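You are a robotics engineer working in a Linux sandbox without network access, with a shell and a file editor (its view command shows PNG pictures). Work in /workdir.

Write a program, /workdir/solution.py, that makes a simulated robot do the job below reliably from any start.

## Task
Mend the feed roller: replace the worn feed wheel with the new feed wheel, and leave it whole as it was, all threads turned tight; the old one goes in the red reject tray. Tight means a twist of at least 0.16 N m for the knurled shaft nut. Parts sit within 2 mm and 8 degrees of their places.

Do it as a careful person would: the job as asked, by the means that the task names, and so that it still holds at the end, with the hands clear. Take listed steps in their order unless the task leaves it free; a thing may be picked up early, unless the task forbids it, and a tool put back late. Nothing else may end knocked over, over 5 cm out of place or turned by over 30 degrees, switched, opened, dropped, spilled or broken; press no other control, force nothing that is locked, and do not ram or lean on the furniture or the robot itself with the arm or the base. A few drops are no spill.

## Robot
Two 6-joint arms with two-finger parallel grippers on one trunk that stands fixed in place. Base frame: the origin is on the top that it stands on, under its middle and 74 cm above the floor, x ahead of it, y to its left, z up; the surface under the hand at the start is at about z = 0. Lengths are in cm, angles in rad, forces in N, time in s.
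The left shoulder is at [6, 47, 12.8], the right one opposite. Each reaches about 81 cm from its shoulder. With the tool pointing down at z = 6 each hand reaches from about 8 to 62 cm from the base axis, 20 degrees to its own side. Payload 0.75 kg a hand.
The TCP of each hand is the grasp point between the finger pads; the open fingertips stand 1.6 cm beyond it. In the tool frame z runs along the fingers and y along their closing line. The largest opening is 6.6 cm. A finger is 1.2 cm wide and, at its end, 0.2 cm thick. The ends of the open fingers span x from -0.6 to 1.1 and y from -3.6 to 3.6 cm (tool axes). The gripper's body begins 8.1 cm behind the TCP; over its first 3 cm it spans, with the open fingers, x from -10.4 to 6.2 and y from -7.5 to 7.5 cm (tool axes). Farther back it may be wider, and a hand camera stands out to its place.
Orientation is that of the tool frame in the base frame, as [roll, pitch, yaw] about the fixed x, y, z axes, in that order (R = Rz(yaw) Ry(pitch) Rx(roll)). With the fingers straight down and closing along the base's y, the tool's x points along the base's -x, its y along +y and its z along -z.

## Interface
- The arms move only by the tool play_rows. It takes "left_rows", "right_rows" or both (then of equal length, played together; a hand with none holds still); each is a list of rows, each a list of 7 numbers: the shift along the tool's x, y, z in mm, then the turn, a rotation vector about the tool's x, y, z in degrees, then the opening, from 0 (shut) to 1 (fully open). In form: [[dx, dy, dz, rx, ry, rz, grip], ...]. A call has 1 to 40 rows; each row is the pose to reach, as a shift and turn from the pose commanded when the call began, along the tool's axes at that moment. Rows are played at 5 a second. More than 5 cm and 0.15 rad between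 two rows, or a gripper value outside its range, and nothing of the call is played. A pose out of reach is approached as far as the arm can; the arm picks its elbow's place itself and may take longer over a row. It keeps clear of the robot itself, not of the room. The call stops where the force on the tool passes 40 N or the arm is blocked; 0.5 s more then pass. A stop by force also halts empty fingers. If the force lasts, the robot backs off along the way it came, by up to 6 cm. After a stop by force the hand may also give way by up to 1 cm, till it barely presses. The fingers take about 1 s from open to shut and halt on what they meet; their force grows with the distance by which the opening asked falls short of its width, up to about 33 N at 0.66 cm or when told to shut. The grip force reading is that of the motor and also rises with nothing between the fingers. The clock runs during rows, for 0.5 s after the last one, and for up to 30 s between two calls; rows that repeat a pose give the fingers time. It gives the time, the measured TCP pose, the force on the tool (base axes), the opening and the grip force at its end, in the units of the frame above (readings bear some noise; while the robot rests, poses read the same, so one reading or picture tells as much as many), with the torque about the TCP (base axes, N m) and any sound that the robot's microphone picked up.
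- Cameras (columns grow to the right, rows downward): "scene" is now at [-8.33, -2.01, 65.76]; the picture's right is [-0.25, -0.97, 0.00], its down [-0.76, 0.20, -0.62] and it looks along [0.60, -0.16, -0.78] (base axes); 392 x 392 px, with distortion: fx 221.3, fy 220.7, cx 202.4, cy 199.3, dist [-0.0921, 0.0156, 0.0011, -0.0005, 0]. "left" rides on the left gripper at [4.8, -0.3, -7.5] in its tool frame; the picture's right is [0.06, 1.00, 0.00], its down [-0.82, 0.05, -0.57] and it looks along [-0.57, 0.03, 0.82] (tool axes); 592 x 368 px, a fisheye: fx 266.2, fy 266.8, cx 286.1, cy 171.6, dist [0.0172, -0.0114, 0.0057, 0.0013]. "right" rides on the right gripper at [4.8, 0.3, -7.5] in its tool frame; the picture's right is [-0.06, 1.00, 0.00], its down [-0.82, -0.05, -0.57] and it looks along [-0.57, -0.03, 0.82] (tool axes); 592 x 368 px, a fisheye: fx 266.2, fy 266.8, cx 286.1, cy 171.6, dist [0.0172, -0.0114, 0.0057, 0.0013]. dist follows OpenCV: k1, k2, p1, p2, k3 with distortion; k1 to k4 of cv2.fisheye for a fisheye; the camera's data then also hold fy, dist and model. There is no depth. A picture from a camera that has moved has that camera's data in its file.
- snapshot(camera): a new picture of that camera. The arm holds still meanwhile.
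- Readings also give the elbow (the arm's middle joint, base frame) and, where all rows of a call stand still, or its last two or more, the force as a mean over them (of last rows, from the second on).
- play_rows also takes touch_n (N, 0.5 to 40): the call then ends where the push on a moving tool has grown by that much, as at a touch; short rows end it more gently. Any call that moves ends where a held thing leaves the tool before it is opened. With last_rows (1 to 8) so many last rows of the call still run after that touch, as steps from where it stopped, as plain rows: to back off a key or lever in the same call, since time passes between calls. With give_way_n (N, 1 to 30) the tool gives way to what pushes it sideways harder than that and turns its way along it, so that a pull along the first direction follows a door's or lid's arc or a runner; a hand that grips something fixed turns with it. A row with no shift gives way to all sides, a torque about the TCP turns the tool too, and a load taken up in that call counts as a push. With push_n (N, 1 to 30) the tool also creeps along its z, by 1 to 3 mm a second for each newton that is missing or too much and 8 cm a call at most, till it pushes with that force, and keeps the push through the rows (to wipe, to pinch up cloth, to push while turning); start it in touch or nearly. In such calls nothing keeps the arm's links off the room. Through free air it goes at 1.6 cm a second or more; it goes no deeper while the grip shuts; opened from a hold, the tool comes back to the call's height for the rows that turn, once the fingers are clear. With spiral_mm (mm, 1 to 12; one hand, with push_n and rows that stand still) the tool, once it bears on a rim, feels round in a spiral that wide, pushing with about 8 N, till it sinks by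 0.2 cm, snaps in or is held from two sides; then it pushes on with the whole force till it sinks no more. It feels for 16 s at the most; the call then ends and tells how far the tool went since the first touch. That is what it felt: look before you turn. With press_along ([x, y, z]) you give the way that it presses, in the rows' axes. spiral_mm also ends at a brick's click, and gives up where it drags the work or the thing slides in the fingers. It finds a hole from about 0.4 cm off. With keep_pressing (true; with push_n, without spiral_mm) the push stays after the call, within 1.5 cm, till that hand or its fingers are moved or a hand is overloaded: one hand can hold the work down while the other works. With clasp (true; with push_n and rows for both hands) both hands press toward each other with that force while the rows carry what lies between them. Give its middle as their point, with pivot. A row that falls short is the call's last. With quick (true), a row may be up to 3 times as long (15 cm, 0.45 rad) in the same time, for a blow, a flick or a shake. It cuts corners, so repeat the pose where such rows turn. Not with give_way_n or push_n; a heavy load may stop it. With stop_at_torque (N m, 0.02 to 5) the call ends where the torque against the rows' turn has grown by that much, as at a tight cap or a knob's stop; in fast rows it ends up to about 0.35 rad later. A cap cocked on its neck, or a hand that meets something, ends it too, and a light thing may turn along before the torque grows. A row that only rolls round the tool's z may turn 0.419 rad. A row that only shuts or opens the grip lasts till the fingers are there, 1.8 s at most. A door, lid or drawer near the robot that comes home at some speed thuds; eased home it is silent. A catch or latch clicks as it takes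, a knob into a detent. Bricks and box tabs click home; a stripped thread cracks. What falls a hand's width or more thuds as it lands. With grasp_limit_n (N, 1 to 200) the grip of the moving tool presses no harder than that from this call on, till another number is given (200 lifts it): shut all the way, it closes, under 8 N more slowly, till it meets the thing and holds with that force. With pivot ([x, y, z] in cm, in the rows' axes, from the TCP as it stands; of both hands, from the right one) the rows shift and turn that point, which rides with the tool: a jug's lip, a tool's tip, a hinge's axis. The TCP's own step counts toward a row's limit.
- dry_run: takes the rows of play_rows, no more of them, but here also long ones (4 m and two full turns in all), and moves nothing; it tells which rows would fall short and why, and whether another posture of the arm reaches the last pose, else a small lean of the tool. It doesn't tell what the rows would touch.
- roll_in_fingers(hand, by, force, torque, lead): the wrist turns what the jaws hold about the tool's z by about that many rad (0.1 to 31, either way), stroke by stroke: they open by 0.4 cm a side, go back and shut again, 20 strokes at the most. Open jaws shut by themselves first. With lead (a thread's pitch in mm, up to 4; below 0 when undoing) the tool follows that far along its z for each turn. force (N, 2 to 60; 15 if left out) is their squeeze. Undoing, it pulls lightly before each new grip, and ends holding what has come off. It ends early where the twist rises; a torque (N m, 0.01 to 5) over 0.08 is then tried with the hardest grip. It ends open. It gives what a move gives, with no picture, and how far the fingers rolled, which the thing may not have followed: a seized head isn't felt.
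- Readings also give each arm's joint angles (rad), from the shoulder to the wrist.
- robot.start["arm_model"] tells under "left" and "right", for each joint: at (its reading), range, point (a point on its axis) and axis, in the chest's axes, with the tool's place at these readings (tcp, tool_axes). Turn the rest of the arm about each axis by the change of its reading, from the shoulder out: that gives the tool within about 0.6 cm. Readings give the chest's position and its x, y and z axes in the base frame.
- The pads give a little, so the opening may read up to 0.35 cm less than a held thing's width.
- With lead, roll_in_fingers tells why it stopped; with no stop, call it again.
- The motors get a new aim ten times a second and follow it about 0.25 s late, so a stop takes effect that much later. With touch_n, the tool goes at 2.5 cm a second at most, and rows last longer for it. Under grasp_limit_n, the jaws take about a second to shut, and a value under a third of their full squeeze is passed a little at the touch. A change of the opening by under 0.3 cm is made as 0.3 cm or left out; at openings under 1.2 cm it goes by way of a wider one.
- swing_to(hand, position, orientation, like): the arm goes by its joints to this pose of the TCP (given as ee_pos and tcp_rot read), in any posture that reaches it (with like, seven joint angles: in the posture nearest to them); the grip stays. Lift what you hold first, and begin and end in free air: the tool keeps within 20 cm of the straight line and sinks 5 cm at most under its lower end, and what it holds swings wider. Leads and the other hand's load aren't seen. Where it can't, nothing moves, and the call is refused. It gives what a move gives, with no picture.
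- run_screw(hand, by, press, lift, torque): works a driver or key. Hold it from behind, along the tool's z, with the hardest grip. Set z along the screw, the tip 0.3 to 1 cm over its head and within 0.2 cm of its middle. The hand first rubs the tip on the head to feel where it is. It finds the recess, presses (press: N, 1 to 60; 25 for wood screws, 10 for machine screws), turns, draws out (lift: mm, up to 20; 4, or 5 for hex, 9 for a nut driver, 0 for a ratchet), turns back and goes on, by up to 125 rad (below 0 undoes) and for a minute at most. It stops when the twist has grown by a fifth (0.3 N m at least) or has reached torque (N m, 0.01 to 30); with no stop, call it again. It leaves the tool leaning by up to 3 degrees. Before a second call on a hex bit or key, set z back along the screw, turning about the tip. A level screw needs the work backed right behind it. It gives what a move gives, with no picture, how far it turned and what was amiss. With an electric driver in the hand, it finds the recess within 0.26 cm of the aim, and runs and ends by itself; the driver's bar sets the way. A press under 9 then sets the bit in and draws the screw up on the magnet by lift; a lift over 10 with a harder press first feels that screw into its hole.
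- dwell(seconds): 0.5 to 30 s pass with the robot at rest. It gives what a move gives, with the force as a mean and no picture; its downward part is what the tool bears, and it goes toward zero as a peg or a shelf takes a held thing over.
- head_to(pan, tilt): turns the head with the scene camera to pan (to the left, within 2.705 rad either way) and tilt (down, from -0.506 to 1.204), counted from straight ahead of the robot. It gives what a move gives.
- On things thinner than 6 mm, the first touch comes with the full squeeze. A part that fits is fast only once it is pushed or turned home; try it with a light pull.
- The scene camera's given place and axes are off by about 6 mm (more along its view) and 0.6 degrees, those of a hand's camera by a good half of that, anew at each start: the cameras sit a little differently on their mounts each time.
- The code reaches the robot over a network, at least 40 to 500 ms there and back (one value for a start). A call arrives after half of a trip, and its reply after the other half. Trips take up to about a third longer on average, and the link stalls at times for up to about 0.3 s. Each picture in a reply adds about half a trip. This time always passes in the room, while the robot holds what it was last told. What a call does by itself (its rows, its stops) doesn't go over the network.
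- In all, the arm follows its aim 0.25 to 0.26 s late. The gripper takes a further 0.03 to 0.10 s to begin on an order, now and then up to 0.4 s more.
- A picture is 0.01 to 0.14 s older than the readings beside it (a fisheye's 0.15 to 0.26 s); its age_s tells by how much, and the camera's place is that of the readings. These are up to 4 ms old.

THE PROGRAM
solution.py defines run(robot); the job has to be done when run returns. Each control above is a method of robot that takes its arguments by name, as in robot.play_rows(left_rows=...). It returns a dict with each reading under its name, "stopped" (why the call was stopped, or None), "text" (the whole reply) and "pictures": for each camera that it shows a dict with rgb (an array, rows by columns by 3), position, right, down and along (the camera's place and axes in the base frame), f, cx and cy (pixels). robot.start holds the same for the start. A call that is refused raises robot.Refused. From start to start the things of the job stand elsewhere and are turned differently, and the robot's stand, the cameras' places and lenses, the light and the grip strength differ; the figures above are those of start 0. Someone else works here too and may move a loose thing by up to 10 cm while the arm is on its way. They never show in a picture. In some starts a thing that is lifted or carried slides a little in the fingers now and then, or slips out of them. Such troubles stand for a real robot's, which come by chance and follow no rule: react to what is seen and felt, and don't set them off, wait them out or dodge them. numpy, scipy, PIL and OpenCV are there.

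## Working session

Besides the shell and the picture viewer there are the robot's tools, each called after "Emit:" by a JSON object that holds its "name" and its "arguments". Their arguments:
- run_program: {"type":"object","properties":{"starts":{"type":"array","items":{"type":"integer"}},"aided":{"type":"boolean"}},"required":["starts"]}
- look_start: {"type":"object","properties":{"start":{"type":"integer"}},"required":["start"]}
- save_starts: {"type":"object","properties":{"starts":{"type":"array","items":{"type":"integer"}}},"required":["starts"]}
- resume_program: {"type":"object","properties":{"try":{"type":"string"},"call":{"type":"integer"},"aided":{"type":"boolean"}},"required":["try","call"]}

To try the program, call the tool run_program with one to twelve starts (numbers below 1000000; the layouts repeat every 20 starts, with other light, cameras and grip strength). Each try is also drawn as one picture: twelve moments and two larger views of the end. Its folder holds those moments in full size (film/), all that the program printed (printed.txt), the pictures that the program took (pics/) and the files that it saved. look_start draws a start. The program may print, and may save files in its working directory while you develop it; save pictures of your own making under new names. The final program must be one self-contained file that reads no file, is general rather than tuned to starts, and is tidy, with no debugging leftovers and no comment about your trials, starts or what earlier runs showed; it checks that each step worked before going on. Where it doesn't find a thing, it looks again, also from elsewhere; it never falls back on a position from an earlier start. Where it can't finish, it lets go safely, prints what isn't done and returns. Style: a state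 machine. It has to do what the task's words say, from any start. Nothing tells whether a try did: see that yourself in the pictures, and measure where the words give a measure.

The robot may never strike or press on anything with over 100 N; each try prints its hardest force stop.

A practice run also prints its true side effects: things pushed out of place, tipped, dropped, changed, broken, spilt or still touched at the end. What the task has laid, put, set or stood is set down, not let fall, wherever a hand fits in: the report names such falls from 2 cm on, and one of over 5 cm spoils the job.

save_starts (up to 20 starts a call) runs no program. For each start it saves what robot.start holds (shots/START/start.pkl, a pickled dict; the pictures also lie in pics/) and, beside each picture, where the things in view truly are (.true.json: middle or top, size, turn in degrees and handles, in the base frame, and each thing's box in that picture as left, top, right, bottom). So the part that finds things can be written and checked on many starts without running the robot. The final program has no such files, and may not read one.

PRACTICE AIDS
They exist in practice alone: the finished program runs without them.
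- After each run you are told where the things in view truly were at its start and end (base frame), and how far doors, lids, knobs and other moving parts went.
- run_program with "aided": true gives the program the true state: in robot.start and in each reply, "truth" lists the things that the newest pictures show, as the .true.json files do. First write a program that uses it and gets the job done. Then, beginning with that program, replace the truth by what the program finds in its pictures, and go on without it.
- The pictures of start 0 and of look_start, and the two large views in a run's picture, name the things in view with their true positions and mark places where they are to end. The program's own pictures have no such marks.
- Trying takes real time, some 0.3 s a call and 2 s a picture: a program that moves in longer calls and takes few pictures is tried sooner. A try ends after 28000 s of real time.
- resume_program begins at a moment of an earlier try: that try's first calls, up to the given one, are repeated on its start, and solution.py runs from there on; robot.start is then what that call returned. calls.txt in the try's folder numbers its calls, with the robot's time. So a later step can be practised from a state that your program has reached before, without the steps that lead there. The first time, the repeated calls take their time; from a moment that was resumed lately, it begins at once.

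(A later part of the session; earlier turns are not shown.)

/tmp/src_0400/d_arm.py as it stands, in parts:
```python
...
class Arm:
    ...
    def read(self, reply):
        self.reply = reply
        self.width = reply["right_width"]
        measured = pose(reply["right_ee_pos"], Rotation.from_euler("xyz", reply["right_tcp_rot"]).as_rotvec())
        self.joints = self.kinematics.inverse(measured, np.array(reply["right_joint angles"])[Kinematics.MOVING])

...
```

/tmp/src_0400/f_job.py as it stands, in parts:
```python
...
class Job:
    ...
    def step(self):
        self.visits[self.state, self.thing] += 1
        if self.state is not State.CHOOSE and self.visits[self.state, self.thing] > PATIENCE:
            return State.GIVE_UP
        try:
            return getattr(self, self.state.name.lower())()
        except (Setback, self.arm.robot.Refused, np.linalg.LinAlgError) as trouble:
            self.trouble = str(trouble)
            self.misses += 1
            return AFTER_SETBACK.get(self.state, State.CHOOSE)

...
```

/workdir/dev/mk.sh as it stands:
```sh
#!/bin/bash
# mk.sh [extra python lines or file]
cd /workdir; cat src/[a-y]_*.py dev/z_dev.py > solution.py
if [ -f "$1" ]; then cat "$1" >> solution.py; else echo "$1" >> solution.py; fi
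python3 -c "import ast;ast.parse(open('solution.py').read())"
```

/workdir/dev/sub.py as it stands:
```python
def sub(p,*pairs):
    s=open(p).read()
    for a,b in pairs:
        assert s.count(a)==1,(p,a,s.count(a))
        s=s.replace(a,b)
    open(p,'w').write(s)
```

Emit:
{"name": "run_program", "arguments": {"starts": [200,201,202,203,204,205,206,207,208,209]}}

```text
start 200: the program ran to its end; ended at 788 s after 378 calls; force stops 0; side effects: none; picture: runs/042_start200/film.png
truly, at the start (base frame, cm): feed wheel middle [39.6, -14.5, 5.6], turned -90.0 degrees; wheel spacer middle [39.6, -14.5, 7.6], turned -90.0 degrees; feed wheel middle [31.3, -21.6, 1.2], turned 110.0 degrees; wheel spacer middle [39.6, -14.5, 11.6], turned -90.0 degrees; feed wheel middle [39.6, -14.5, 13.6], turned -90.0 degrees; ball bearing middle [39.6, -14.5, 15.4], turned -90.0 degrees; chain sprocket middle [39.6, -14.5, 16.8], turned -90.0 degrees; knurled shaft nut middle [39.6, -14.5, 18.3], turned -90.0 degrees; worn feed wheel middle [39.6, -14.5, 9.6], turned -90.0 degrees; red reject tray top [50.6, -0.5, 0.4], turned -90.0 degrees; rail thumb nut middle [28.6, 41.5, 2.7], turned -90.0 degrees; terminal rail middle [34.1, 39.0, 3.1], turned -90.0 degrees; rail thumb nut middle [28.6, 36.5, 2.7], turned -90.0 degrees; housing end plate middle [40.6, 39.0, 3.4], turned -90.0 degrees; cable grommet middle [23.9, 34.0, 2.7], turned -90.0 degrees; housing parts board middle [35.1, 39.0, 1.3], turned -90.0 degrees
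truly, at the end (base frame, cm): feed wheel middle [39.6, -14.5, 5.6], turned -90.0 degrees; wheel spacer middle [39.6, -14.5, 7.6], turned -90.0 degrees; feed wheel middle [39.6, -14.5, 9.6], turned -90.0 degrees; wheel spacer middle [39.7, -14.5, 11.6], turned -176.0 degrees; feed wheel middle [39.6, -14.5, 13.6], turned -90.0 degrees; ball bearing middle [39.6, -14.5, 15.4], turned -90.0 degrees; chain sprocket middle [39.6, -14.5, 16.8], turned -90.0 degrees; knurled shaft nut middle [39.6, -14.5, 18.3], turned 60.0 degrees; worn feed wheel middle [50.8, -0.7, 1.6], turned 92.0 degrees; red reject tray top [50.6, -0.5, 0.4], turned -90.0 degrees; rail thumb nut middle [28.6, 41.5, 2.7], turned -90.0 degrees; terminal rail middle [34.1, 39.0, 3.1], turned -90.0 degrees; rail thumb nut middle [28.6, 36.5, 2.7], turned -90.0 degrees; housing end plate middle [40.6, 39.0, 3.4], turned -90.0 degrees; cable grommet middle [23.9, 34.0, 2.7], turned -90.0 degrees; housing parts board middle [35.1, 39.0, 1.3], turned -90.0 degrees
truly, parts that move: housing front flange turns from 0 (shut) to 110 (open) degrees: -0 at the start, -0 to -0 on the way, -0 at the end; housing rear flange turns from 0 (shut) to 110 (open) degrees: -0 at the start, -0 to -0 on the way, -0 at the end
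The roller is mended.
calls 378 t=787.4 real=719
  205:FETCH:the spacer was not gripped

start 201: the program ran to its end; ended at 714 s after 373 calls; force stops 0; side effects: none; picture: runs/042_start201/film.png
truly, at the start (base frame, cm): feed wheel middle [39.6, -14.5, 5.6], turned -90.0 degrees; wheel spacer middle [39.6, -14.5, 7.6], turned -90.0 degrees; feed wheel middle [29.0, -17.7, 1.2], turned 5.0 degrees; wheel spacer middle [39.6, -14.5, 11.6], turned -90.0 degrees; feed wheel middle [39.6, -14.5, 13.6], turned -90.0 degrees; chain sprocket middle [39.6, -14.5, 16.8], turned -90.0 degrees; knurled shaft nut middle [39.6, -14.5, 18.3], turned -90.0 degrees; worn feed wheel middle [39.6, -14.5, 9.6], turned -90.0 degrees; red reject tray top [50.6, -0.5, 0.4], turned -90.0 degrees; rail thumb nut middle [28.6, 41.5, 2.7], turned -90.0 degrees; terminal rail middle [34.1, 39.0, 3.1], turned -90.0 degrees; rail thumb nut middle [28.6, 36.5, 2.7], turned -90.0 degrees; housing end plate middle [40.6, 39.0, 3.4], turned -90.0 degrees; cable grommet middle [23.9, 34.0, 2.7], turned -90.0 degrees; housing parts board middle [35.1, 39.0, 1.3], turned -90.0 degrees; housing end plate middle [46.1, 39.0, 3.4], turned -90.0 degrees
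truly, at the end (base frame, cm): feed wheel middle [39.6, -14.5, 5.6], turned -90.0 degrees; wheel spacer middle [39.6, -14.5, 7.6], turned -90.0 degrees; feed wheel middle [39.6, -14.5, 9.6], turned -150.0 degrees; wheel spacer middle [39.7, -14.4, 11.6], turned -30.0 degrees; feed wheel middle [39.6, -14.5, 13.6], turned -92.0 degrees; chain sprocket middle [39.6, -14.5, 16.8], turned -90.0 degrees; knurled shaft nut middle [39.6, -14.5, 18.3], turned 67.0 degrees; worn feed wheel middle [50.6, -0.6, 1.6], turned -49.0 degrees; red reject tray top [50.6, -0.4, 0.4], turned -90.0 degrees; rail thumb nut middle [28.6, 41.5, 2.7], turned -90.0 degrees; terminal rail middle [34.1, 39.0, 3.1], turned -90.0 degrees; rail thumb nut middle [28.6, 36.5, 2.7], turned -90.0 degrees; housing end plate middle [40.6, 39.0, 3.4], turned -90.0 degrees; cable grommet middle [23.9, 34.0, 2.7], turned -90.0 degrees; housing parts board middle [35.1, 39.0, 1.3], turned -90.0 degrees; rail spacer middle [28.6, 31.5, 2.4], turned -90.0 degrees
truly, parts that move: housing front flange turns from 0 (shut) to 110 (open) degrees: -0 at the start, -0 to -0 on the way, -0 at the end; housing rear flange turns from 0 (shut) to 110 (open) degrees: -0 at the start, -0 to -0 on the way, -0 at the end
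The roller is mended.
calls 373 t=713.5 real=673

start 202: the program ran to its end; ended at 709 s after 369 calls; force stops 0; side effects: none; picture: runs/042_start202/film.png
truly, at the start (base frame, cm): feed wheel middle [34.6, -19.5, 5.6], turned -90.0 degrees; wheel spacer middle [34.6, -19.5, 7.6], turned -90.0 degrees; feed wheel middle [33.3, -31.4, 1.2], turned -47.0 degrees; wheel spacer middle [34.6, -19.5, 11.6], turned -90.0 degrees; feed wheel middle [34.6, -19.5, 13.6], turned -90.0 degrees; chain sprocket middle [34.6, -19.5, 16.8], turned -90.0 degrees; knurled shaft nut middle [34.6, -19.5, 18.3], turned -90.0 degrees; worn feed wheel middle [34.6, -19.5, 9.6], turned -90.0 degrees; red reject tray top [45.6, -5.5, 0.4], turned -90.0 degrees; housing end plate middle [35.6, 34.0, 3.4], turned -90.0 degrees; rail thumb nut middle [23.6, 36.5, 2.7], turned -90.0 degrees; terminal rail middle [29.1, 34.0, 3.1], turned -90.0 degrees; housing end plate middle [41.1, 34.0, 3.4], turned -90.0 degrees; rail thumb nut middle [23.6, 31.5, 2.7], turned -90.0 degrees; housing parts board middle [30.1, 34.0, 1.3], turned -90.0 degrees; cable grommet middle [18.9, 29.0, 2.7], turned -90.0 degrees
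truly, at the end (base frame, cm): feed wheel middle [34.6, -19.5, 5.6], turned -90.0 degrees; wheel spacer middle [34.6, -19.5, 7.6], turned -90.0 degrees; feed wheel middle [34.6, -19.5, 9.6], turned 30.0 degrees; wheel spacer middle [34.6, -19.5, 11.6], turned -89.0 degrees; feed wheel middle [34.6, -19.5, 13.6], turned -90.0 degrees; chain sprocket middle [34.6, -19.5, 16.8], turned -90.0 degrees; knurled shaft nut middle [34.6, -19.5, 18.3], turned 91.0 degrees; worn feed wheel middle [45.4, -5.6, 1.6], turned -108.0 degrees; red reject tray top [45.6, -5.5, 0.4], turned -90.0 degrees; housing end plate middle [35.6, 34.0, 3.4], turned -90.0 degrees; rail thumb nut middle [23.6, 36.5, 2.7], turned -90.0 degrees; terminal rail middle [29.1, 34.0, 3.1], turned -90.0 degrees; housing end plate middle [41.1, 34.0, 3.4], turned -90.0 degrees; rail thumb nut middle [23.6, 31.5, 2.7], turned -90.0 degrees; housing parts board middle [30.1, 34.0, 1.3], turned -90.0 degrees; cable grommet middle [18.9, 29.0, 2.7], turned -90.0 degrees
truly, parts that move: housing rear flange turns from 0 (shut) to 110 (open) degrees: -0 at the start, -0 to -0 on the way, -0 at the end; housing front flange turns from 0 (shut) to 110 (open) degrees: -0 at the start, -0 to -0 on the way, -0 at the end
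The roller is mended.
calls 369 t=708.4 real=678

start 203: the program ran to its end; ended at 770 s after 359 calls; force stops 0; side effects: none; picture: runs/042_start203/film.png
truly, at the start (base frame, cm): feed wheel middle [39.6, -14.5, 5.6], turned -90.0 degrees; wheel spacer middle [39.6, -14.5, 7.6], turned -90.0 degrees; feed wheel middle [49.0, -21.0, 1.2], turned 57.0 degrees; wheel spacer middle [39.6, -14.5, 11.6], turned -90.0 degrees; feed wheel middle [39.6, -14.5, 13.6], turned -90.0 degrees; ball bearing middle [39.6, -14.5, 15.4], turned -90.0 degrees; chain sprocket middle [39.6, -14.5, 16.8], turned -90.0 degrees; knurled shaft nut middle [39.6, -14.5, 18.3], turned -90.0 degrees; worn feed wheel middle [39.6, -14.5, 9.6], turned -90.0 degrees; red reject tray top [50.6, -0.5, 0.4], turned -90.0 degrees; rail thumb nut middle [28.6, 41.5, 2.7], turned -90.0 degrees; terminal rail middle [34.1, 39.0, 3.1], turned -90.0 degrees; rail thumb nut middle [28.6, 36.5, 2.7], turned -90.0 degrees; housing end plate middle [40.6, 39.0, 3.4], turned -90.0 degrees; cable grommet middle [23.9, 34.0, 2.7], turned -90.0 degrees; housing parts board middle [35.1, 39.0, 1.3], turned -90.0 degrees
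truly, at the end (base frame, cm): feed wheel middle [39.6, -14.5, 5.6], turned -90.0 degrees; wheel spacer middle [39.6, -14.5, 7.6], turned -90.0 degrees; feed wheel middle [39.6, -14.5, 9.6], turned 149.0 degrees; wheel spacer middle [39.7, -14.5, 11.6], turned -94.0 degrees; feed wheel middle [39.6, -14.5, 13.6], turned -90.0 degrees; ball bearing middle [39.6, -14.5, 15.4], turned -95.0 degrees; chain sprocket middle [39.6, -14.5, 16.8], turned -90.0 degrees; knurled shaft nut middle [39.6, -14.5, 18.3], turned 96.0 degrees; worn feed wheel middle [50.8, -0.8, 1.6], turned 91.0 degrees; red reject tray top [50.6, -0.5, 0.4], turned -90.0 degrees; rail thumb nut middle [28.6, 41.5, 2.7], turned -90.0 degrees; terminal rail middle [34.1, 39.0, 3.1], turned -90.0 degrees; rail thumb nut middle [28.6, 36.5, 2.7], turned -90.0 degrees; housing end plate middle [40.6, 39.0, 3.4], turned -90.0 degrees; cable grommet middle [23.9, 34.0, 2.7], turned -90.0 degrees; housing parts board middle [35.1, 39.0, 1.3], turned -90.0 degrees
truly, parts that move: housing front flange turns from 0 (shut) to 110 (open) degrees: -0 at the start, -0 to -0 on the way, -0 at the end; housing rear flange turns from 0 (shut) to 110 (open) degrees: -0 at the start, -0 to -0 on the way, -0 at the end
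The roller is mended.
calls 359 t=770.3 real=702

start 204: the program ran to its end; ended at 701 s after 385 calls; force stops 0; side effects: none; picture: runs/042_start204/film.png
truly, at the start (base frame, cm): feed wheel middle [39.6, -14.5, 5.6], turned -90.0 degrees; wheel spacer middle [39.6, -14.5, 7.6], turned -90.0 degrees; feed wheel middle [48.7, -19.9, 1.2], turned -42.0 degrees; wheel spacer middle [39.6, -14.5, 11.6], turned -90.0 degrees; feed wheel middle [39.6, -14.5, 13.6], turned -90.0 degrees; chain sprocket middle [39.6, -14.5, 16.8], turned -90.0 degrees; knurled shaft nut middle [39.6, -14.5, 18.3], turned -90.0 degrees; worn feed wheel middle [39.6, -14.5, 9.6], turned -90.0 degrees; red reject tray top [50.6, -0.5, 0.4], turned -90.0 degrees; rail thumb nut middle [28.6, 41.5, 2.7], turned -90.0 degrees; terminal rail middle [34.1, 39.0, 3.1], turned -90.0 degrees; rail thumb nut middle [28.6, 36.5, 2.7], turned -90.0 degrees; housing end plate middle [40.6, 39.0, 3.4], turned -90.0 degrees; cable grommet middle [23.9, 34.0, 2.7], turned -90.0 degrees; housing parts board middle [35.1, 39.0, 1.3], turned -90.0 degrees; rail spacer middle [28.6, 31.5, 2.4], turned -90.0 degrees
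truly, at the end (base frame, cm): feed wheel middle [39.6, -14.5, 5.6], turned -90.0 degrees; wheel spacer middle [39.6, -14.5, 7.6], turned -90.0 degrees; feed wheel middle [39.6, -14.5, 9.6], turned -90.0 degrees; wheel spacer middle [39.7, -14.5, 11.6], turned -90.0 degrees; feed wheel middle [39.6, -14.5, 13.6], turned -91.0 degrees; chain sprocket middle [39.6, -14.5, 16.8], turned -90.0 degrees; knurled shaft nut middle [39.6, -14.5, 18.3], turned -12.0 degrees; worn feed wheel middle [51.1, -0.6, 1.6], turned 93.0 degrees; red reject tray top [50.6, -0.5, 0.4], turned -90.0 degrees; rail thumb nut middle [28.6, 41.5, 2.7], turned -90.0 degrees; terminal rail middle [34.1, 39.0, 3.1], turned -90.0 degrees; rail thumb nut middle [28.6, 36.5, 2.7], turned -90.0 degrees; housing end plate middle [40.6, 39.0, 3.4], turned -90.0 degrees; cable grommet middle [23.9, 34.0, 2.7], turned -90.0 degrees; housing parts board middle [35.1, 39.0, 1.3], turned -90.0 degrees; housing end plate middle [46.1, 39.0, 3.4], turned -90.0 degrees
truly, parts that move: housing front flange turns from 0 (shut) to 110 (open) degrees: -0 at the start, -0 to -0 on the way, -0 at the end; housing rear flange turns from 0 (shut) to 110 (open) degrees: -0 at the start, -0 to -0 on the way, -0 at the end
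The roller is mended.
calls 385 t=700.8 real=666

start 205: the program ran to its end; ended at 738 s after 367 calls; force stops 0; side effects: none; picture: runs/042_start205/film.png
truly, at the start (base frame, cm): feed wheel middle [39.6, -14.5, 5.6], turned -90.0 degrees; wheel spacer middle [39.6, -14.5, 7.6], turned -90.0 degrees; feed wheel middle [28.1, -10.8, 1.2], turned 155.0 degrees; wheel spacer middle [39.6, -14.5, 11.6], turned -90.0 degrees; feed wheel middle [39.6, -14.5, 13.6], turned -90.0 degrees; chain sprocket middle [39.6, -14.5, 16.8], turned -90.0 degrees; knurled shaft nut middle [39.6, -14.5, 18.3], turned -90.0 degrees; worn feed wheel middle [39.6, -14.5, 9.6], turned -90.0 degrees; red reject tray top [50.6, -0.5, 0.4], turned -90.0 degrees; rail thumb nut middle [28.6, 41.5, 2.7], turned -90.0 degrees; terminal rail middle [34.1, 39.0, 3.1], turned -90.0 degrees; rail thumb nut middle [28.6, 36.5, 2.7], turned -90.0 degrees; housing end plate middle [40.6, 39.0, 3.4], turned -90.0 degrees; housing parts board middle [35.1, 39.0, 1.3], turned -90.0 degrees; cable grommet middle [23.9, 34.0, 2.7], turned -90.0 degrees; housing end plate middle [46.1, 39.0, 3.4], turned -90.0 degrees
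truly, at the end (base frame, cm): feed wheel middle [39.6, -14.5, 5.6], turned -90.0 degrees; wheel spacer middle [39.6, -14.5, 7.6], turned -90.0 degrees; feed wheel middle [39.6, -14.5, 9.6], turned 30.0 degrees; wheel spacer middle [39.6, -14.4, 11.6], turned -90.0 degrees; feed wheel middle [39.6, -14.5, 13.6], turned -91.0 degrees; chain sprocket middle [39.6, -14.5, 16.8], turned -90.0 degrees; knurled shaft nut middle [39.6, -14.5, 18.3], turned 71.0 degrees; worn feed wheel middle [51.0, -0.5, 1.6], turned 96.0 degrees; red reject tray top [50.6, -0.5, 0.4], turned -90.0 degrees; rail thumb nut middle [28.6, 41.5, 2.7], turned -90.0 degrees; terminal rail middle [34.1, 39.0, 3.1], turned -90.0 degrees; rail thumb nut middle [28.6, 36.5, 2.7], turned -90.0 degrees; housing end plate middle [40.6, 39.0, 3.4], turned -90.0 degrees; cable grommet middle [23.9, 34.0, 2.7], turned -90.0 degrees; housing parts board middle [35.1, 39.0, 1.3], turned -90.0 degrees; housing end plate middle [46.1, 39.0, 3.4], turned -90.0 degrees
truly, parts that move: housing front flange turns from 0 (shut) to 110 (open) degrees: -0 at the start, -0 to -0 on the way, -0 at the end; housing rear flange turns from 0 (shut) to 110 (open) degrees: -0 at the start, -0 to -0 on the way, -0 at the end
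The roller is mended.
calls 367 t=738.4 real=698

start 206: the program ran to its end; ended at 753 s after 379 calls; force stops 0; side effects: none; picture: runs/042_start206/film.png
truly, at the start (base frame, cm): feed wheel middle [39.6, -14.5, 5.6], turned -90.0 degrees; wheel spacer middle [39.6, -14.5, 7.6], turned -90.0 degrees; feed wheel middle [34.6, -3.1, 1.2], turned 138.0 degrees; wheel spacer middle [39.6, -14.5, 11.6], turned -90.0 degrees; feed wheel middle [39.6, -14.5, 13.6], turned -90.0 degrees; ball bearing middle [39.6, -14.5, 15.4], turned -90.0 degrees; chain sprocket middle [39.6, -14.5, 16.8], turned -90.0 degrees; knurled shaft nut middle [39.6, -14.5, 18.3], turned -90.0 degrees; worn feed wheel middle [39.6, -14.5, 9.6], turned -90.0 degrees; red reject tray top [42.2, -29.9, 0.4], turned -166.0 degrees; rail thumb nut middle [28.6, 41.5, 2.7], turned -90.0 degrees; terminal rail middle [34.1, 39.0, 3.1], turned -90.0 degrees; housing end plate middle [40.6, 39.0, 3.4], turned -90.0 degrees; rail thumb nut middle [28.6, 36.5, 2.7], turned -90.0 degrees; housing parts board middle [35.1, 39.0, 1.3], turned -90.0 degrees; cable grommet middle [23.9, 34.0, 2.7], turned -90.0 degrees
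truly, at the end (base frame, cm): feed wheel middle [39.6, -14.5, 5.6], turned -90.0 degrees; wheel spacer middle [39.6, -14.5, 7.6], turned -90.0 degrees; feed wheel middle [39.6, -14.5, 9.6], turned 149.0 degrees; wheel spacer middle [39.5, -14.5, 11.6], turned -90.0 degrees; feed wheel middle [39.6, -14.5, 13.6], turned 91.0 degrees; ball bearing middle [39.6, -14.5, 15.4], turned -89.0 degrees; chain sprocket middle [39.6, -14.5, 16.8], turned -90.0 degrees; knurled shaft nut middle [39.6, -14.5, 18.3], turned 63.0 degrees; worn feed wheel middle [42.1, -29.9, 1.6], turned -9.0 degrees; red reject tray top [42.2, -29.9, 0.4], turned -166.0 degrees; rail thumb nut middle [28.6, 41.5, 2.7], turned -90.0 degrees; terminal rail middle [34.1, 39.0, 3.1], turned -90.0 degrees; rail thumb nut middle [28.6, 36.5, 2.7], turned -90.0 degrees; housing end plate middle [40.6, 39.0, 3.4], turned -90.0 degrees; cable grommet middle [23.9, 34.0, 2.7], turned -90.0 degrees; housing parts board middle [35.1, 39.0, 1.3], turned -90.0 degrees
truly, parts that move: housing front flange turns from 0 (shut) to 110 (open) degrees: -0 at the start, -0 to -0 on the way, -0 at the end; housing rear flange turns from 0 (shut) to 110 (open) degrees: -0 at the start, -0 to -0 on the way, -0 at the end
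The roller is mended.
calls 379 t=752.8 real=702
  132:PARK:the feed wheel slipped from the fingers

start 207: the program ran to its end; ended at 834 s after 393 calls; force stops 0; side effects: none; picture: runs/042_start207/film.png
truly, at the start (base frame, cm): feed wheel middle [39.6, -14.5, 5.6], turned -90.0 degrees; wheel spacer middle [39.6, -14.5, 7.6], turned -90.0 degrees; feed wheel middle [25.4, -8.9, 1.2], turned -48.0 degrees; wheel spacer middle [39.6, -14.5, 11.6], turned -90.0 degrees; feed wheel middle [39.6, -14.5, 13.6], turned -90.0 degrees; ball bearing middle [39.6, -14.5, 15.4], turned -90.0 degrees; chain sprocket middle [39.6, -14.5, 16.8], turned -90.0 degrees; knurled shaft nut middle [39.6, -14.5, 18.3], turned -90.0 degrees; worn feed wheel middle [39.6, -14.5, 9.6], turned -90.0 degrees; red reject tray top [50.6, -0.5, 0.4], turned -90.0 degrees; rail thumb nut middle [28.6, 41.5, 2.7], turned -90.0 degrees; terminal rail middle [34.1, 39.0, 3.1], turned -90.0 degrees; rail thumb nut middle [28.6, 36.5, 2.7], turned -90.0 degrees; housing end plate middle [40.6, 39.0, 3.4], turned -90.0 degrees; cable grommet middle [23.9, 34.0, 2.7], turned -90.0 degrees; housing parts board middle [35.1, 39.0, 1.3], turned -90.0 degrees
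truly, at the end (base frame, cm): feed wheel middle [39.6, -14.5, 5.6], turned -90.0 degrees; wheel spacer middle [39.6, -14.5, 7.6], turned -90.0 degrees; feed wheel middle [39.6, -14.5, 9.6], turned -90.0 degrees; wheel spacer middle [39.6, -14.5, 11.6], turned -89.0 degrees; feed wheel middle [39.6, -14.5, 13.6], turned -90.0 degrees; ball bearing middle [39.6, -14.5, 15.4], turned -156.0 degrees; chain sprocket middle [39.6, -14.5, 16.8], turned -90.0 degrees; knurled shaft nut middle [39.6, -14.5, 18.3], turned 75.0 degrees; worn feed wheel middle [51.1, -0.5, 1.6], turned 96.0 degrees; red reject tray top [50.6, -0.5, 0.4], turned -90.0 degrees; rail thumb nut middle [28.6, 41.5, 2.7], turned -90.0 degrees; terminal rail middle [34.1, 39.0, 3.1], turned -90.0 degrees; rail thumb nut middle [28.6, 36.5, 2.7], turned -90.0 degrees; housing end plate middle [40.6, 39.0, 3.4], turned -90.0 degrees; cable grommet middle [23.9, 34.0, 2.7], turned -90.0 degrees; housing parts board middle [35.1, 39.0, 1.3], turned -90.0 degrees
truly, parts that move: housing front flange turns from 0 (shut) to 110 (open) degrees: -0 at the start, -0 to -0 on the way, -0 at the end; housing rear flange turns from 0 (shut) to 110 (open) degrees: -0 at the start, -0 to -0 on the way, -0 at the end
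The roller is mended.
calls 393 t=833.5 real=749
  260:FETCH:the bearing was not gripped

start 208: the program ran to its end; ended at 730 s after 368 calls; force stops 0; side effects: none; picture: runs/042_start208/film.png
truly, at the start (base frame, cm): feed wheel middle [39.6, -14.5, 5.6], turned -90.0 degrees; wheel spacer middle [39.6, -14.5, 7.6], turned -90.0 degrees; feed wheel middle [43.1, -3.5, 1.2], turned 111.0 degrees; wheel spacer middle [39.6, -14.5, 11.6], turned -90.0 degrees; feed wheel middle [39.6, -14.5, 13.6], turned -90.0 degrees; ball bearing middle [39.6, -14.5, 15.4], turned -90.0 degrees; chain sprocket middle [39.6, -14.5, 16.8], turned -90.0 degrees; knurled shaft nut middle [39.6, -14.5, 18.3], turned -90.0 degrees; worn feed wheel middle [39.6, -14.5, 9.6], turned -90.0 degrees; red reject tray top [44.9, -28.3, 0.4], turned -63.0 degrees; rail thumb nut middle [28.6, 41.5, 2.7], turned -90.0 degrees; terminal rail middle [34.1, 39.0, 3.1], turned -90.0 degrees; rail thumb nut middle [28.6, 36.5, 2.7], turned -90.0 degrees; housing end plate middle [40.6, 39.0, 3.4], turned -90.0 degrees; cable grommet middle [23.9, 34.0, 2.7], turned -90.0 degrees; housing parts board middle [35.1, 39.0, 1.3], turned -90.0 degrees
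truly, at the end (base frame, cm): feed wheel middle [39.6, -14.5, 5.6], turned -90.0 degrees; wheel spacer middle [39.6, -14.5, 7.6], turned -90.0 degrees; feed wheel middle [39.6, -14.5, 9.6], turned 89.0 degrees; wheel spacer middle [39.6, -14.5, 11.6], turned -91.0 degrees; feed wheel middle [39.6, -14.5, 13.6], turned -91.0 degrees; ball bearing middle [39.6, -14.5, 15.4], turned -90.0 degrees; chain sprocket middle [39.6, -14.5, 16.8], turned -91.0 degrees; knurled shaft nut middle [39.6, -14.5, 18.3], turned 74.0 degrees; worn feed wheel middle [44.9, -28.4, 1.6], turned 131.0 degrees; red reject tray top [44.9, -28.3, 0.4], turned -63.0 degrees; rail thumb nut middle [28.6, 41.5, 2.7], turned -90.0 degrees; terminal rail middle [34.1, 39.0, 3.1], turned -90.0 degrees; housing end plate middle [40.6, 39.0, 3.4], turned -90.0 degrees; rail thumb nut middle [28.6, 36.5, 2.7], turned -90.0 degrees; cable grommet middle [23.9, 34.0, 2.7], turned -90.0 degrees; housing parts board middle [35.1, 39.0, 1.3], turned -90.0 degrees
truly, parts that move: housing rear flange turns from 0 (shut) to 110 (open) degrees: -0 at the start, -0 to -0 on the way, -0 at the end; housing front flange turns from 0 (shut) to 110 (open) degrees: -0 at the start, -0 to -0 on the way, -0 at the end
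The roller is mended.
calls 368 t=729.6 real=676

start 209: the program ran to its end; ended at 886 s after 403 calls; force stops 0; side effects: none; picture: runs/042_start209/film.png
truly, at the start (base frame, cm): feed wheel middle [34.6, -19.5, 5.6], turned -90.0 degrees; feed wheel middle [17.1, -36.1, 1.2], turned -115.0 degrees; feed wheel middle [34.6, -19.5, 13.6], turned -90.0 degrees; chain sprocket middle [34.6, -19.5, 16.8], turned -90.0 degrees; knurled shaft nut middle [34.6, -19.5, 18.3], turned -90.0 degrees; worn feed wheel middle [34.6, -19.5, 9.6], turned -90.0 degrees; red reject tray top [45.6, -5.5, 0.4], turned -90.0 degrees; housing end plate middle [35.6, 34.0, 3.4], turned -90.0 degrees; rail thumb nut middle [23.6, 36.5, 2.7], turned -90.0 degrees; terminal rail middle [29.1, 34.0, 3.1], turned -90.0 degrees; housing end plate middle [41.1, 34.0, 3.4], turned -90.0 degrees; housing parts board middle [30.1, 34.0, 1.3], turned -90.0 degrees; rail thumb nut middle [23.6, 31.5, 2.7], turned -90.0 degrees; feed roller leaflet middle [52.9, -38.1, 13.3], turned -95.0 degrees; cable grommet middle [18.9, 29.0, 2.7], turned -90.0 degrees; rail spacer middle [23.6, 26.5, 2.4], turned -90.0 degrees
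truly, at the end (base frame, cm): feed wheel middle [34.6, -19.5, 5.6], turned -90.0 degrees; feed wheel middle [34.6, -19.5, 9.6], turned 90.0 degrees; feed wheel middle [34.6, -19.5, 13.6], turned -90.0 degrees; chain sprocket middle [34.6, -19.5, 16.8], turned -90.0 degrees; knurled shaft nut middle [34.6, -19.5, 18.3], turned 73.0 degrees; worn feed wheel middle [45.4, -5.7, 1.6], turned 72.0 degrees; red reject tray top [45.6, -5.5, 0.4], turned -90.0 degrees; housing end plate middle [35.6, 34.0, 3.4], turned -90.0 degrees; rail thumb nut middle [23.6, 36.5, 2.7], turned -90.0 degrees; terminal rail middle [29.1, 34.0, 3.1], turned -90.0 degrees; housing end plate middle [41.1, 34.0, 3.4], turned -90.0 degrees; rail thumb nut middle [23.6, 31.5, 2.7], turned -90.0 degrees; housing parts board middle [30.1, 34.0, 1.3], turned -90.0 degrees; feed roller leaflet middle [52.9, -38.1, 13.3], turned -95.0 degrees; cable grommet middle [18.9, 29.0, 2.7], turned -90.0 degrees; rail spacer middle [23.6, 26.5, 2.4], turned -90.0 degrees
truly, parts that move: housing rear flange turns from 0 (shut) to 110 (open) degrees: -0 at the start, -0 to -0 on the way, -0 at the end; housing front flange turns from 0 (shut) to 110 (open) degrees: -0 at the start, -0 to -0 on the way, -0 at the end
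The roller is mended.
calls 403 t=886.1 real=821
  192:PARK:the feed wheel slipped from the fingers
  285:PUT_ON:the bearing slipped from the fingers
```

```bash
cd /workdir && for d in runs/042_*; do echo "$(basename $d) $(grep twist $d/dev.txt | awk '{printf $3" "}')"; done; for s in "200 198 222" "207 252 275"; do set -- $s; awk -v a=$2 -v b=$3 '$1>=a && $1<=b' runs/042_start$1/dev.txt | cut -c1-170; echo; done; grep -h SOUND runs/042_*/dev.txt | head; cat runs/042_start209/printed.txt
```

```text
042_start200 0.220 0.220 0.250 0.250 0.235 0.135 0.185 0.230 0.300 
042_start201 0.205 0.200 0.235 0.280 0.300 
042_start202 0.190 0.230 0.270 0.285 0.320 
042_start203 0.195 0.235 0.270 0.280 0.325 
042_start204 0.255 0.290 0.320 
042_start205 0.220 0.250 0.270 0.320 
042_start206 0.220 0.245 0.240 0.265 0.345 
042_start207 0.205 0.235 0.285 0.310 
042_start208 0.195 0.210 0.225 0.275 0.315 
042_start209 0.205 0.265 0.250 0.300 
199   sight 0.64 66
199   fits ['feed wheel 0.61/44/0.61/L0.87', 'feed wheel 0.05/4/0.05/L0.00'] [-0.01  0.01  9.64] yaw 0.0 tilt 0.4 
199 == FETCH the spacer t=426.9 real=401
199   plan [ 28.2  -29.79   2.07] turn -4 lean 0 cost 0.02 room 2.00
203   fits ['spacer 0.67/34/0.67/L0.97'] [-11.4  -14.99   0.81] yaw 34.4 tilt 0.0 
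205 !! SETBACK the spacer was not gripped
205 == SEARCH the spacer t=440.0 real=409
205   plan [ 23.33 -33.57  11.  ] turn 0 lean 0 cost 1.48 room 2.00
210   fits [] NONE
210   fits [] NONE
210   fits [] NONE
210   plan [ 23.33 -33.57  23.5 ] turn 0 lean 0 cost 2.48 room 2.00
213   plan [ 28.79 -28.97  11.  ] turn 0 lean 0 cost 1.48 room 2.00
216   fits ['spacer 0.81/46/0.81/L0.98', 'spacer 0.81/46/0.81/L0.98'] [ -5.93 -10.11   0.78] yaw 0.7 tilt 0.0 
216 == FETCH the spacer t=459.0 real=423
216   plan [ 33.44 -24.98   2.03] turn 111 lean 0 cost 0.18 room 1.49
220   fits ['spacer 0.68/34/0.68/L0.98'] [ -5.98 -10.06   0.81] yaw 0.7 tilt 0.0 
222   shut F [-0.8, -0.3, 11.5] Mz -0.02 w 2.75 

253   sight 0.71 74
253   fits ['feed wheel 0.69/51/0.69/L0.93', 'feed wheel 0.04/3/0.04/L0.11'] [-0.    0.02 13.62] yaw -0.0 tilt 0.5 
253 == FETCH the bearing t=540.7 real=499
253   plan [ 22.11 -17.77   1.8 ] turn -4 lean 0 cost 0.02 room 2.00
256   fits ['bearing 0.86/72/0.86/L0.92'] [-17.86  -3.63   0.55] yaw 56.8 tilt 0.0 
260 !! SETBACK the bearing was not gripped
260 == SEARCH the bearing t=555.4 real=508
260   plan [ 19.13 -23.14  11.  ] turn 0 lean 0 cost 1.48 room 2.00
264   fits [] NONE
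264   fits [] NONE
264   fits [] NONE
264   plan [ 19.13 -23.14  23.5 ] turn 0 lean 0 cost 2.48 room 2.00
267   plan [ 14.47 -23.4   11.  ] turn 0 lean 0 cost 1.48 room 2.00
271   fits ['bearing 0.94/79/0.94/L0.95', 'bearing 0.94/79/0.94/L0.95'] [-23.18  -3.38   0.55] yaw -0.2 tilt 0.0 
271 == FETCH the bearing t=573.8 real=523
271   plan [ 16.55 -17.52   1.8 ] turn 65 lean 0 cost 0.02 room 2.00
275   fits ['bearing 1.00/84/1.00/L0.93'] [-23.2   -3.4    0.55] yaw -0.2 tilt 0.0 

132   SOUND thud
285   SOUND thud
The roller is mended.
calls 403 t=886.1 real=821
  192:PARK:the feed wheel slipped from the fingers
  285:PUT_ON:the bearing slipped from the fingers
```

View /workdir/runs/042_start209/film.png

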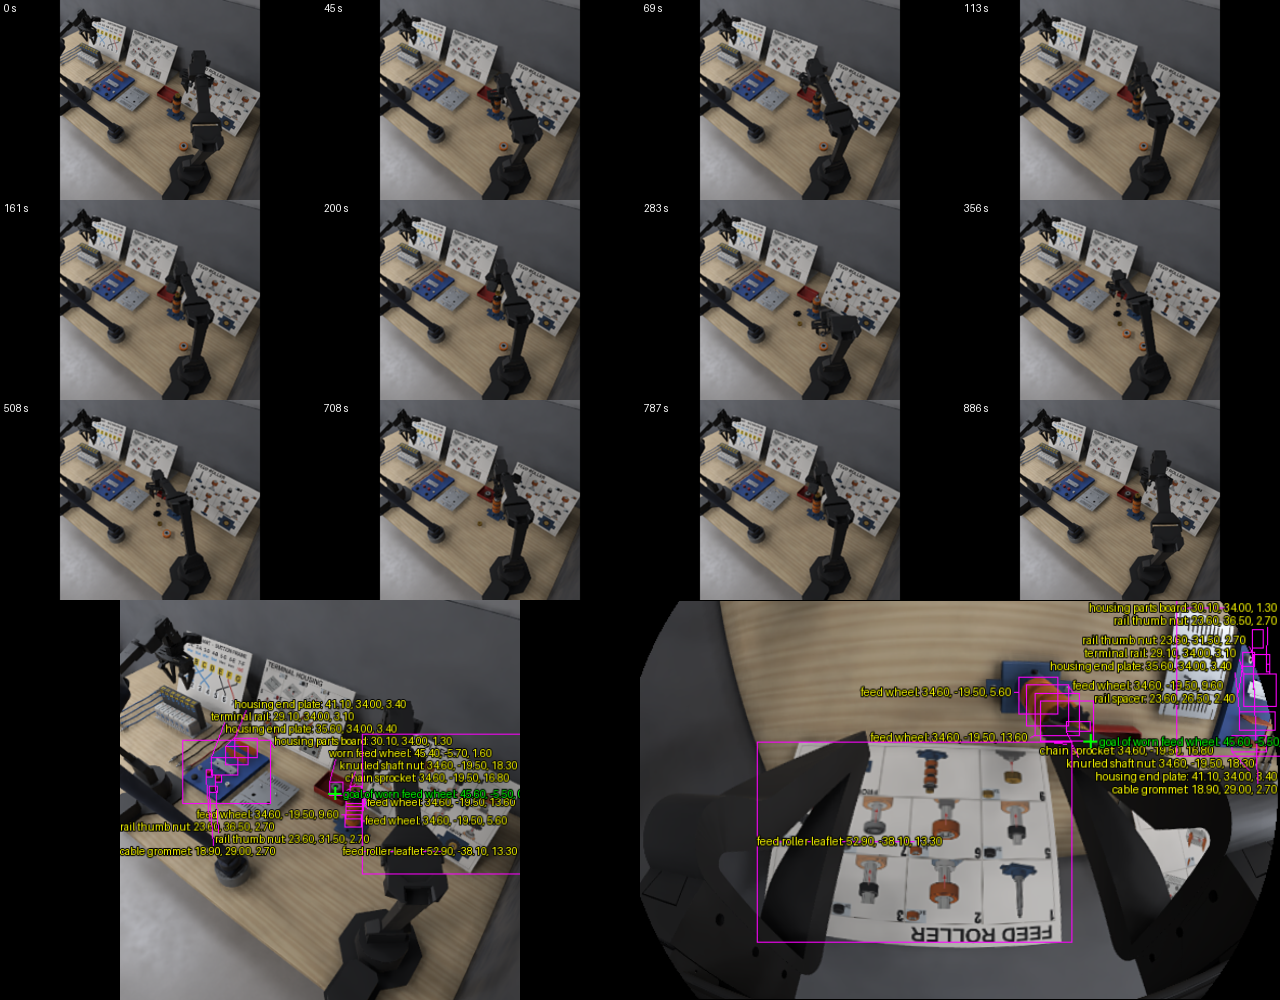

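```bash
cd /workdir && grep -A22 "== RUN_DOWN" runs/042_start200/dev.txt | cut -c1-150; grep -A16 "== RUN_DOWN" runs/042_start204/dev.txt | cut -c1-150; for d in runs/042_*; do echo "$(basename $d) free Mz: $(sed -n '/== RUN_DOWN/,/== TIGHTEN/p' $d/dev.txt | grep 'stroke True' | sed -E 's/.*Mz ([-0-9.]+).*/\1/' | tr '\n' ' ')"; done
```

```text
316 == RUN_DOWN the nut t=661.6 real=604
321   stroke True 18.86 j6 2.52 F [-0.7, -3.6, 0.1] Mz 0.03 w 2.86  
326   stroke True 18.74 j6 2.52 F [3.9, 4.3, -0.2] Mz 0.06 w 2.89  
332   stroke True 18.62 j6 2.52 F [3.5, 2.2, -1.8] Mz 0.03 w 2.86  
338   stroke True 18.50 j6 2.51 F [-2.9, -3.1, 5.8] Mz 0.09 w 2.89  
343   stroke True 18.38 j6 2.52 F [1.4, 1.9, -7.2] Mz 0.06 w 2.81  
348   STOP stopped in row 18 (right hand): the torque grew by the amount asked; the commanded pose is now the measured on
348   stroke False 18.34 j6 -0.41 F [1.1, 1.2, 4.6] Mz -0.16 w 2.89 STOP 
348 == TIGHTEN the nut t=744.0 real=681
350   twist 0.220 j6 -0.39 w 2.89
352   twist 0.220 j6 -0.34 w 2.89
354   twist 0.250 j6 -0.29 w 2.89
356   twist 0.250 j6 -0.25 w 2.89
358   twist 0.235 j6 -0.20 w 2.89
360   twist 0.135 j6 -0.14 w 2.86
362   twist 0.185 j6 -0.09 w 2.83
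364   twist 0.230 j6 -0.04 w 2.81
366   twist 0.300 j6 0.00 w 2.81
373   sight 0.88 83
373   fits ['nut 0.96/47/0.96/L1.00', 'nut 0.12/6/0.12/L1.00'] [ 0.04 -0.04 18.28] yaw 0.0 tilt 0.1 
373 == INSPECT  t=776.0 real=712
373   plan [44.73 -7.72 15.  ] turn 0 lean 0 cost 2.10 room 2.00
377   fits ['worn feed wheel 1.00/29/1.00/L0.91', 'worn feed wheel 0.28/8/0.28/L0.22'] [11.2  13.76  1.6 ] yaw 0.7 tilt 0.0 
334 == RUN_DOWN the nut t=601.4 real=573
340   stroke True 18.86 j6 2.41 F [-0.8, -1.7, 0.0] Mz 0.04 w 2.84  
345   stroke True 18.74 j6 2.40 F [1.5, 2.5, -6.9] Mz 0.06 w 2.9  
351   stroke True 18.62 j6 2.41 F [4.0, 3.6, -4.3] Mz 0.04 w 2.84  
356   stroke True 18.50 j6 2.40 F [3.2, 3.8, -0.4] Mz 0.02 w 2.9  
361   stroke True 18.39 j6 2.40 F [0.2, 0.2, 5.5] Mz 0.05 w 2.84  
369   STOP stopped in row 19 (right hand): the torque grew by the amount asked; the commanded pose is now the measured on
369   stroke False 18.33 j6 -0.42 F [0.0, -0.6, 2.5] Mz -0.12 w 2.86 STOP 
369 == TIGHTEN the nut t=679.1 real=644
371   twist 0.255 j6 -0.41 w 2.84
373   twist 0.290 j6 -0.36 w 2.84
375   twist 0.320 j6 -0.31 w 2.84
381   sight 0.92 87
381   fits ['nut 0.98/48/0.98/L1.00', 'nut 0.98/48/0.98/L1.00'] [ 0.03 -0.04 18.28] yaw 0.0 tilt 0.1 
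381 == INSPECT  t=692.2 real=657
381   plan [43.71 -7.63 15.  ] turn 0 lean 0 cost 2.20 room 2.00
384   fits ['worn feed wheel 1.00/28/1.00/L0.91', 'worn feed wheel 0.32/9/0.32/L0.21'] [11.46 13.86  1.62] yaw -0.2 tilt 0.0 
042_start200 free Mz: 0.03 0.06 0.03 0.09 0.06 
042_start201 free Mz: 0.02 0.04 0.08 0.05 0.0 
042_start202 free Mz: 0.06 0.01 0.05 0.08 0.05 
042_start203 free Mz: 0.04 0.01 0.05 0.01 -0.01 
042_start204 free Mz: 0.04 0.06 0.04 0.02 0.05 
042_start205 free Mz: 0.08 0.04 0.05 0.03 0.06 
042_start206 free Mz: 0.02 0.03 0.08 0.03 0.07 
042_start207 free Mz: 0.05 0.05 0.01 0.04 0.03 
042_start208 free Mz: 0.07 0.05 0.07 0.02 0.05 
042_start209 free Mz: 0.04 0.04 0.05 0.02 0.04 
```

```bash
cd /workdir && cat > /tmp/e.py <<'E'
exec(open('/workdir/dev/sub.py').read())
sub('/workdir/src/f_job.py',
('except (Setback, self.arm.robot.Refused, np.linalg.LinAlgError) as trouble:','except (Setback, self.arm.robot.Refused, ValueError, cv2.error) as trouble:'))
E
python /tmp/e.py; python -c "import numpy as np; print(issubclass(np.linalg.LinAlgError, ValueError))"; dev/mk.sh ""
```

```text
True
```

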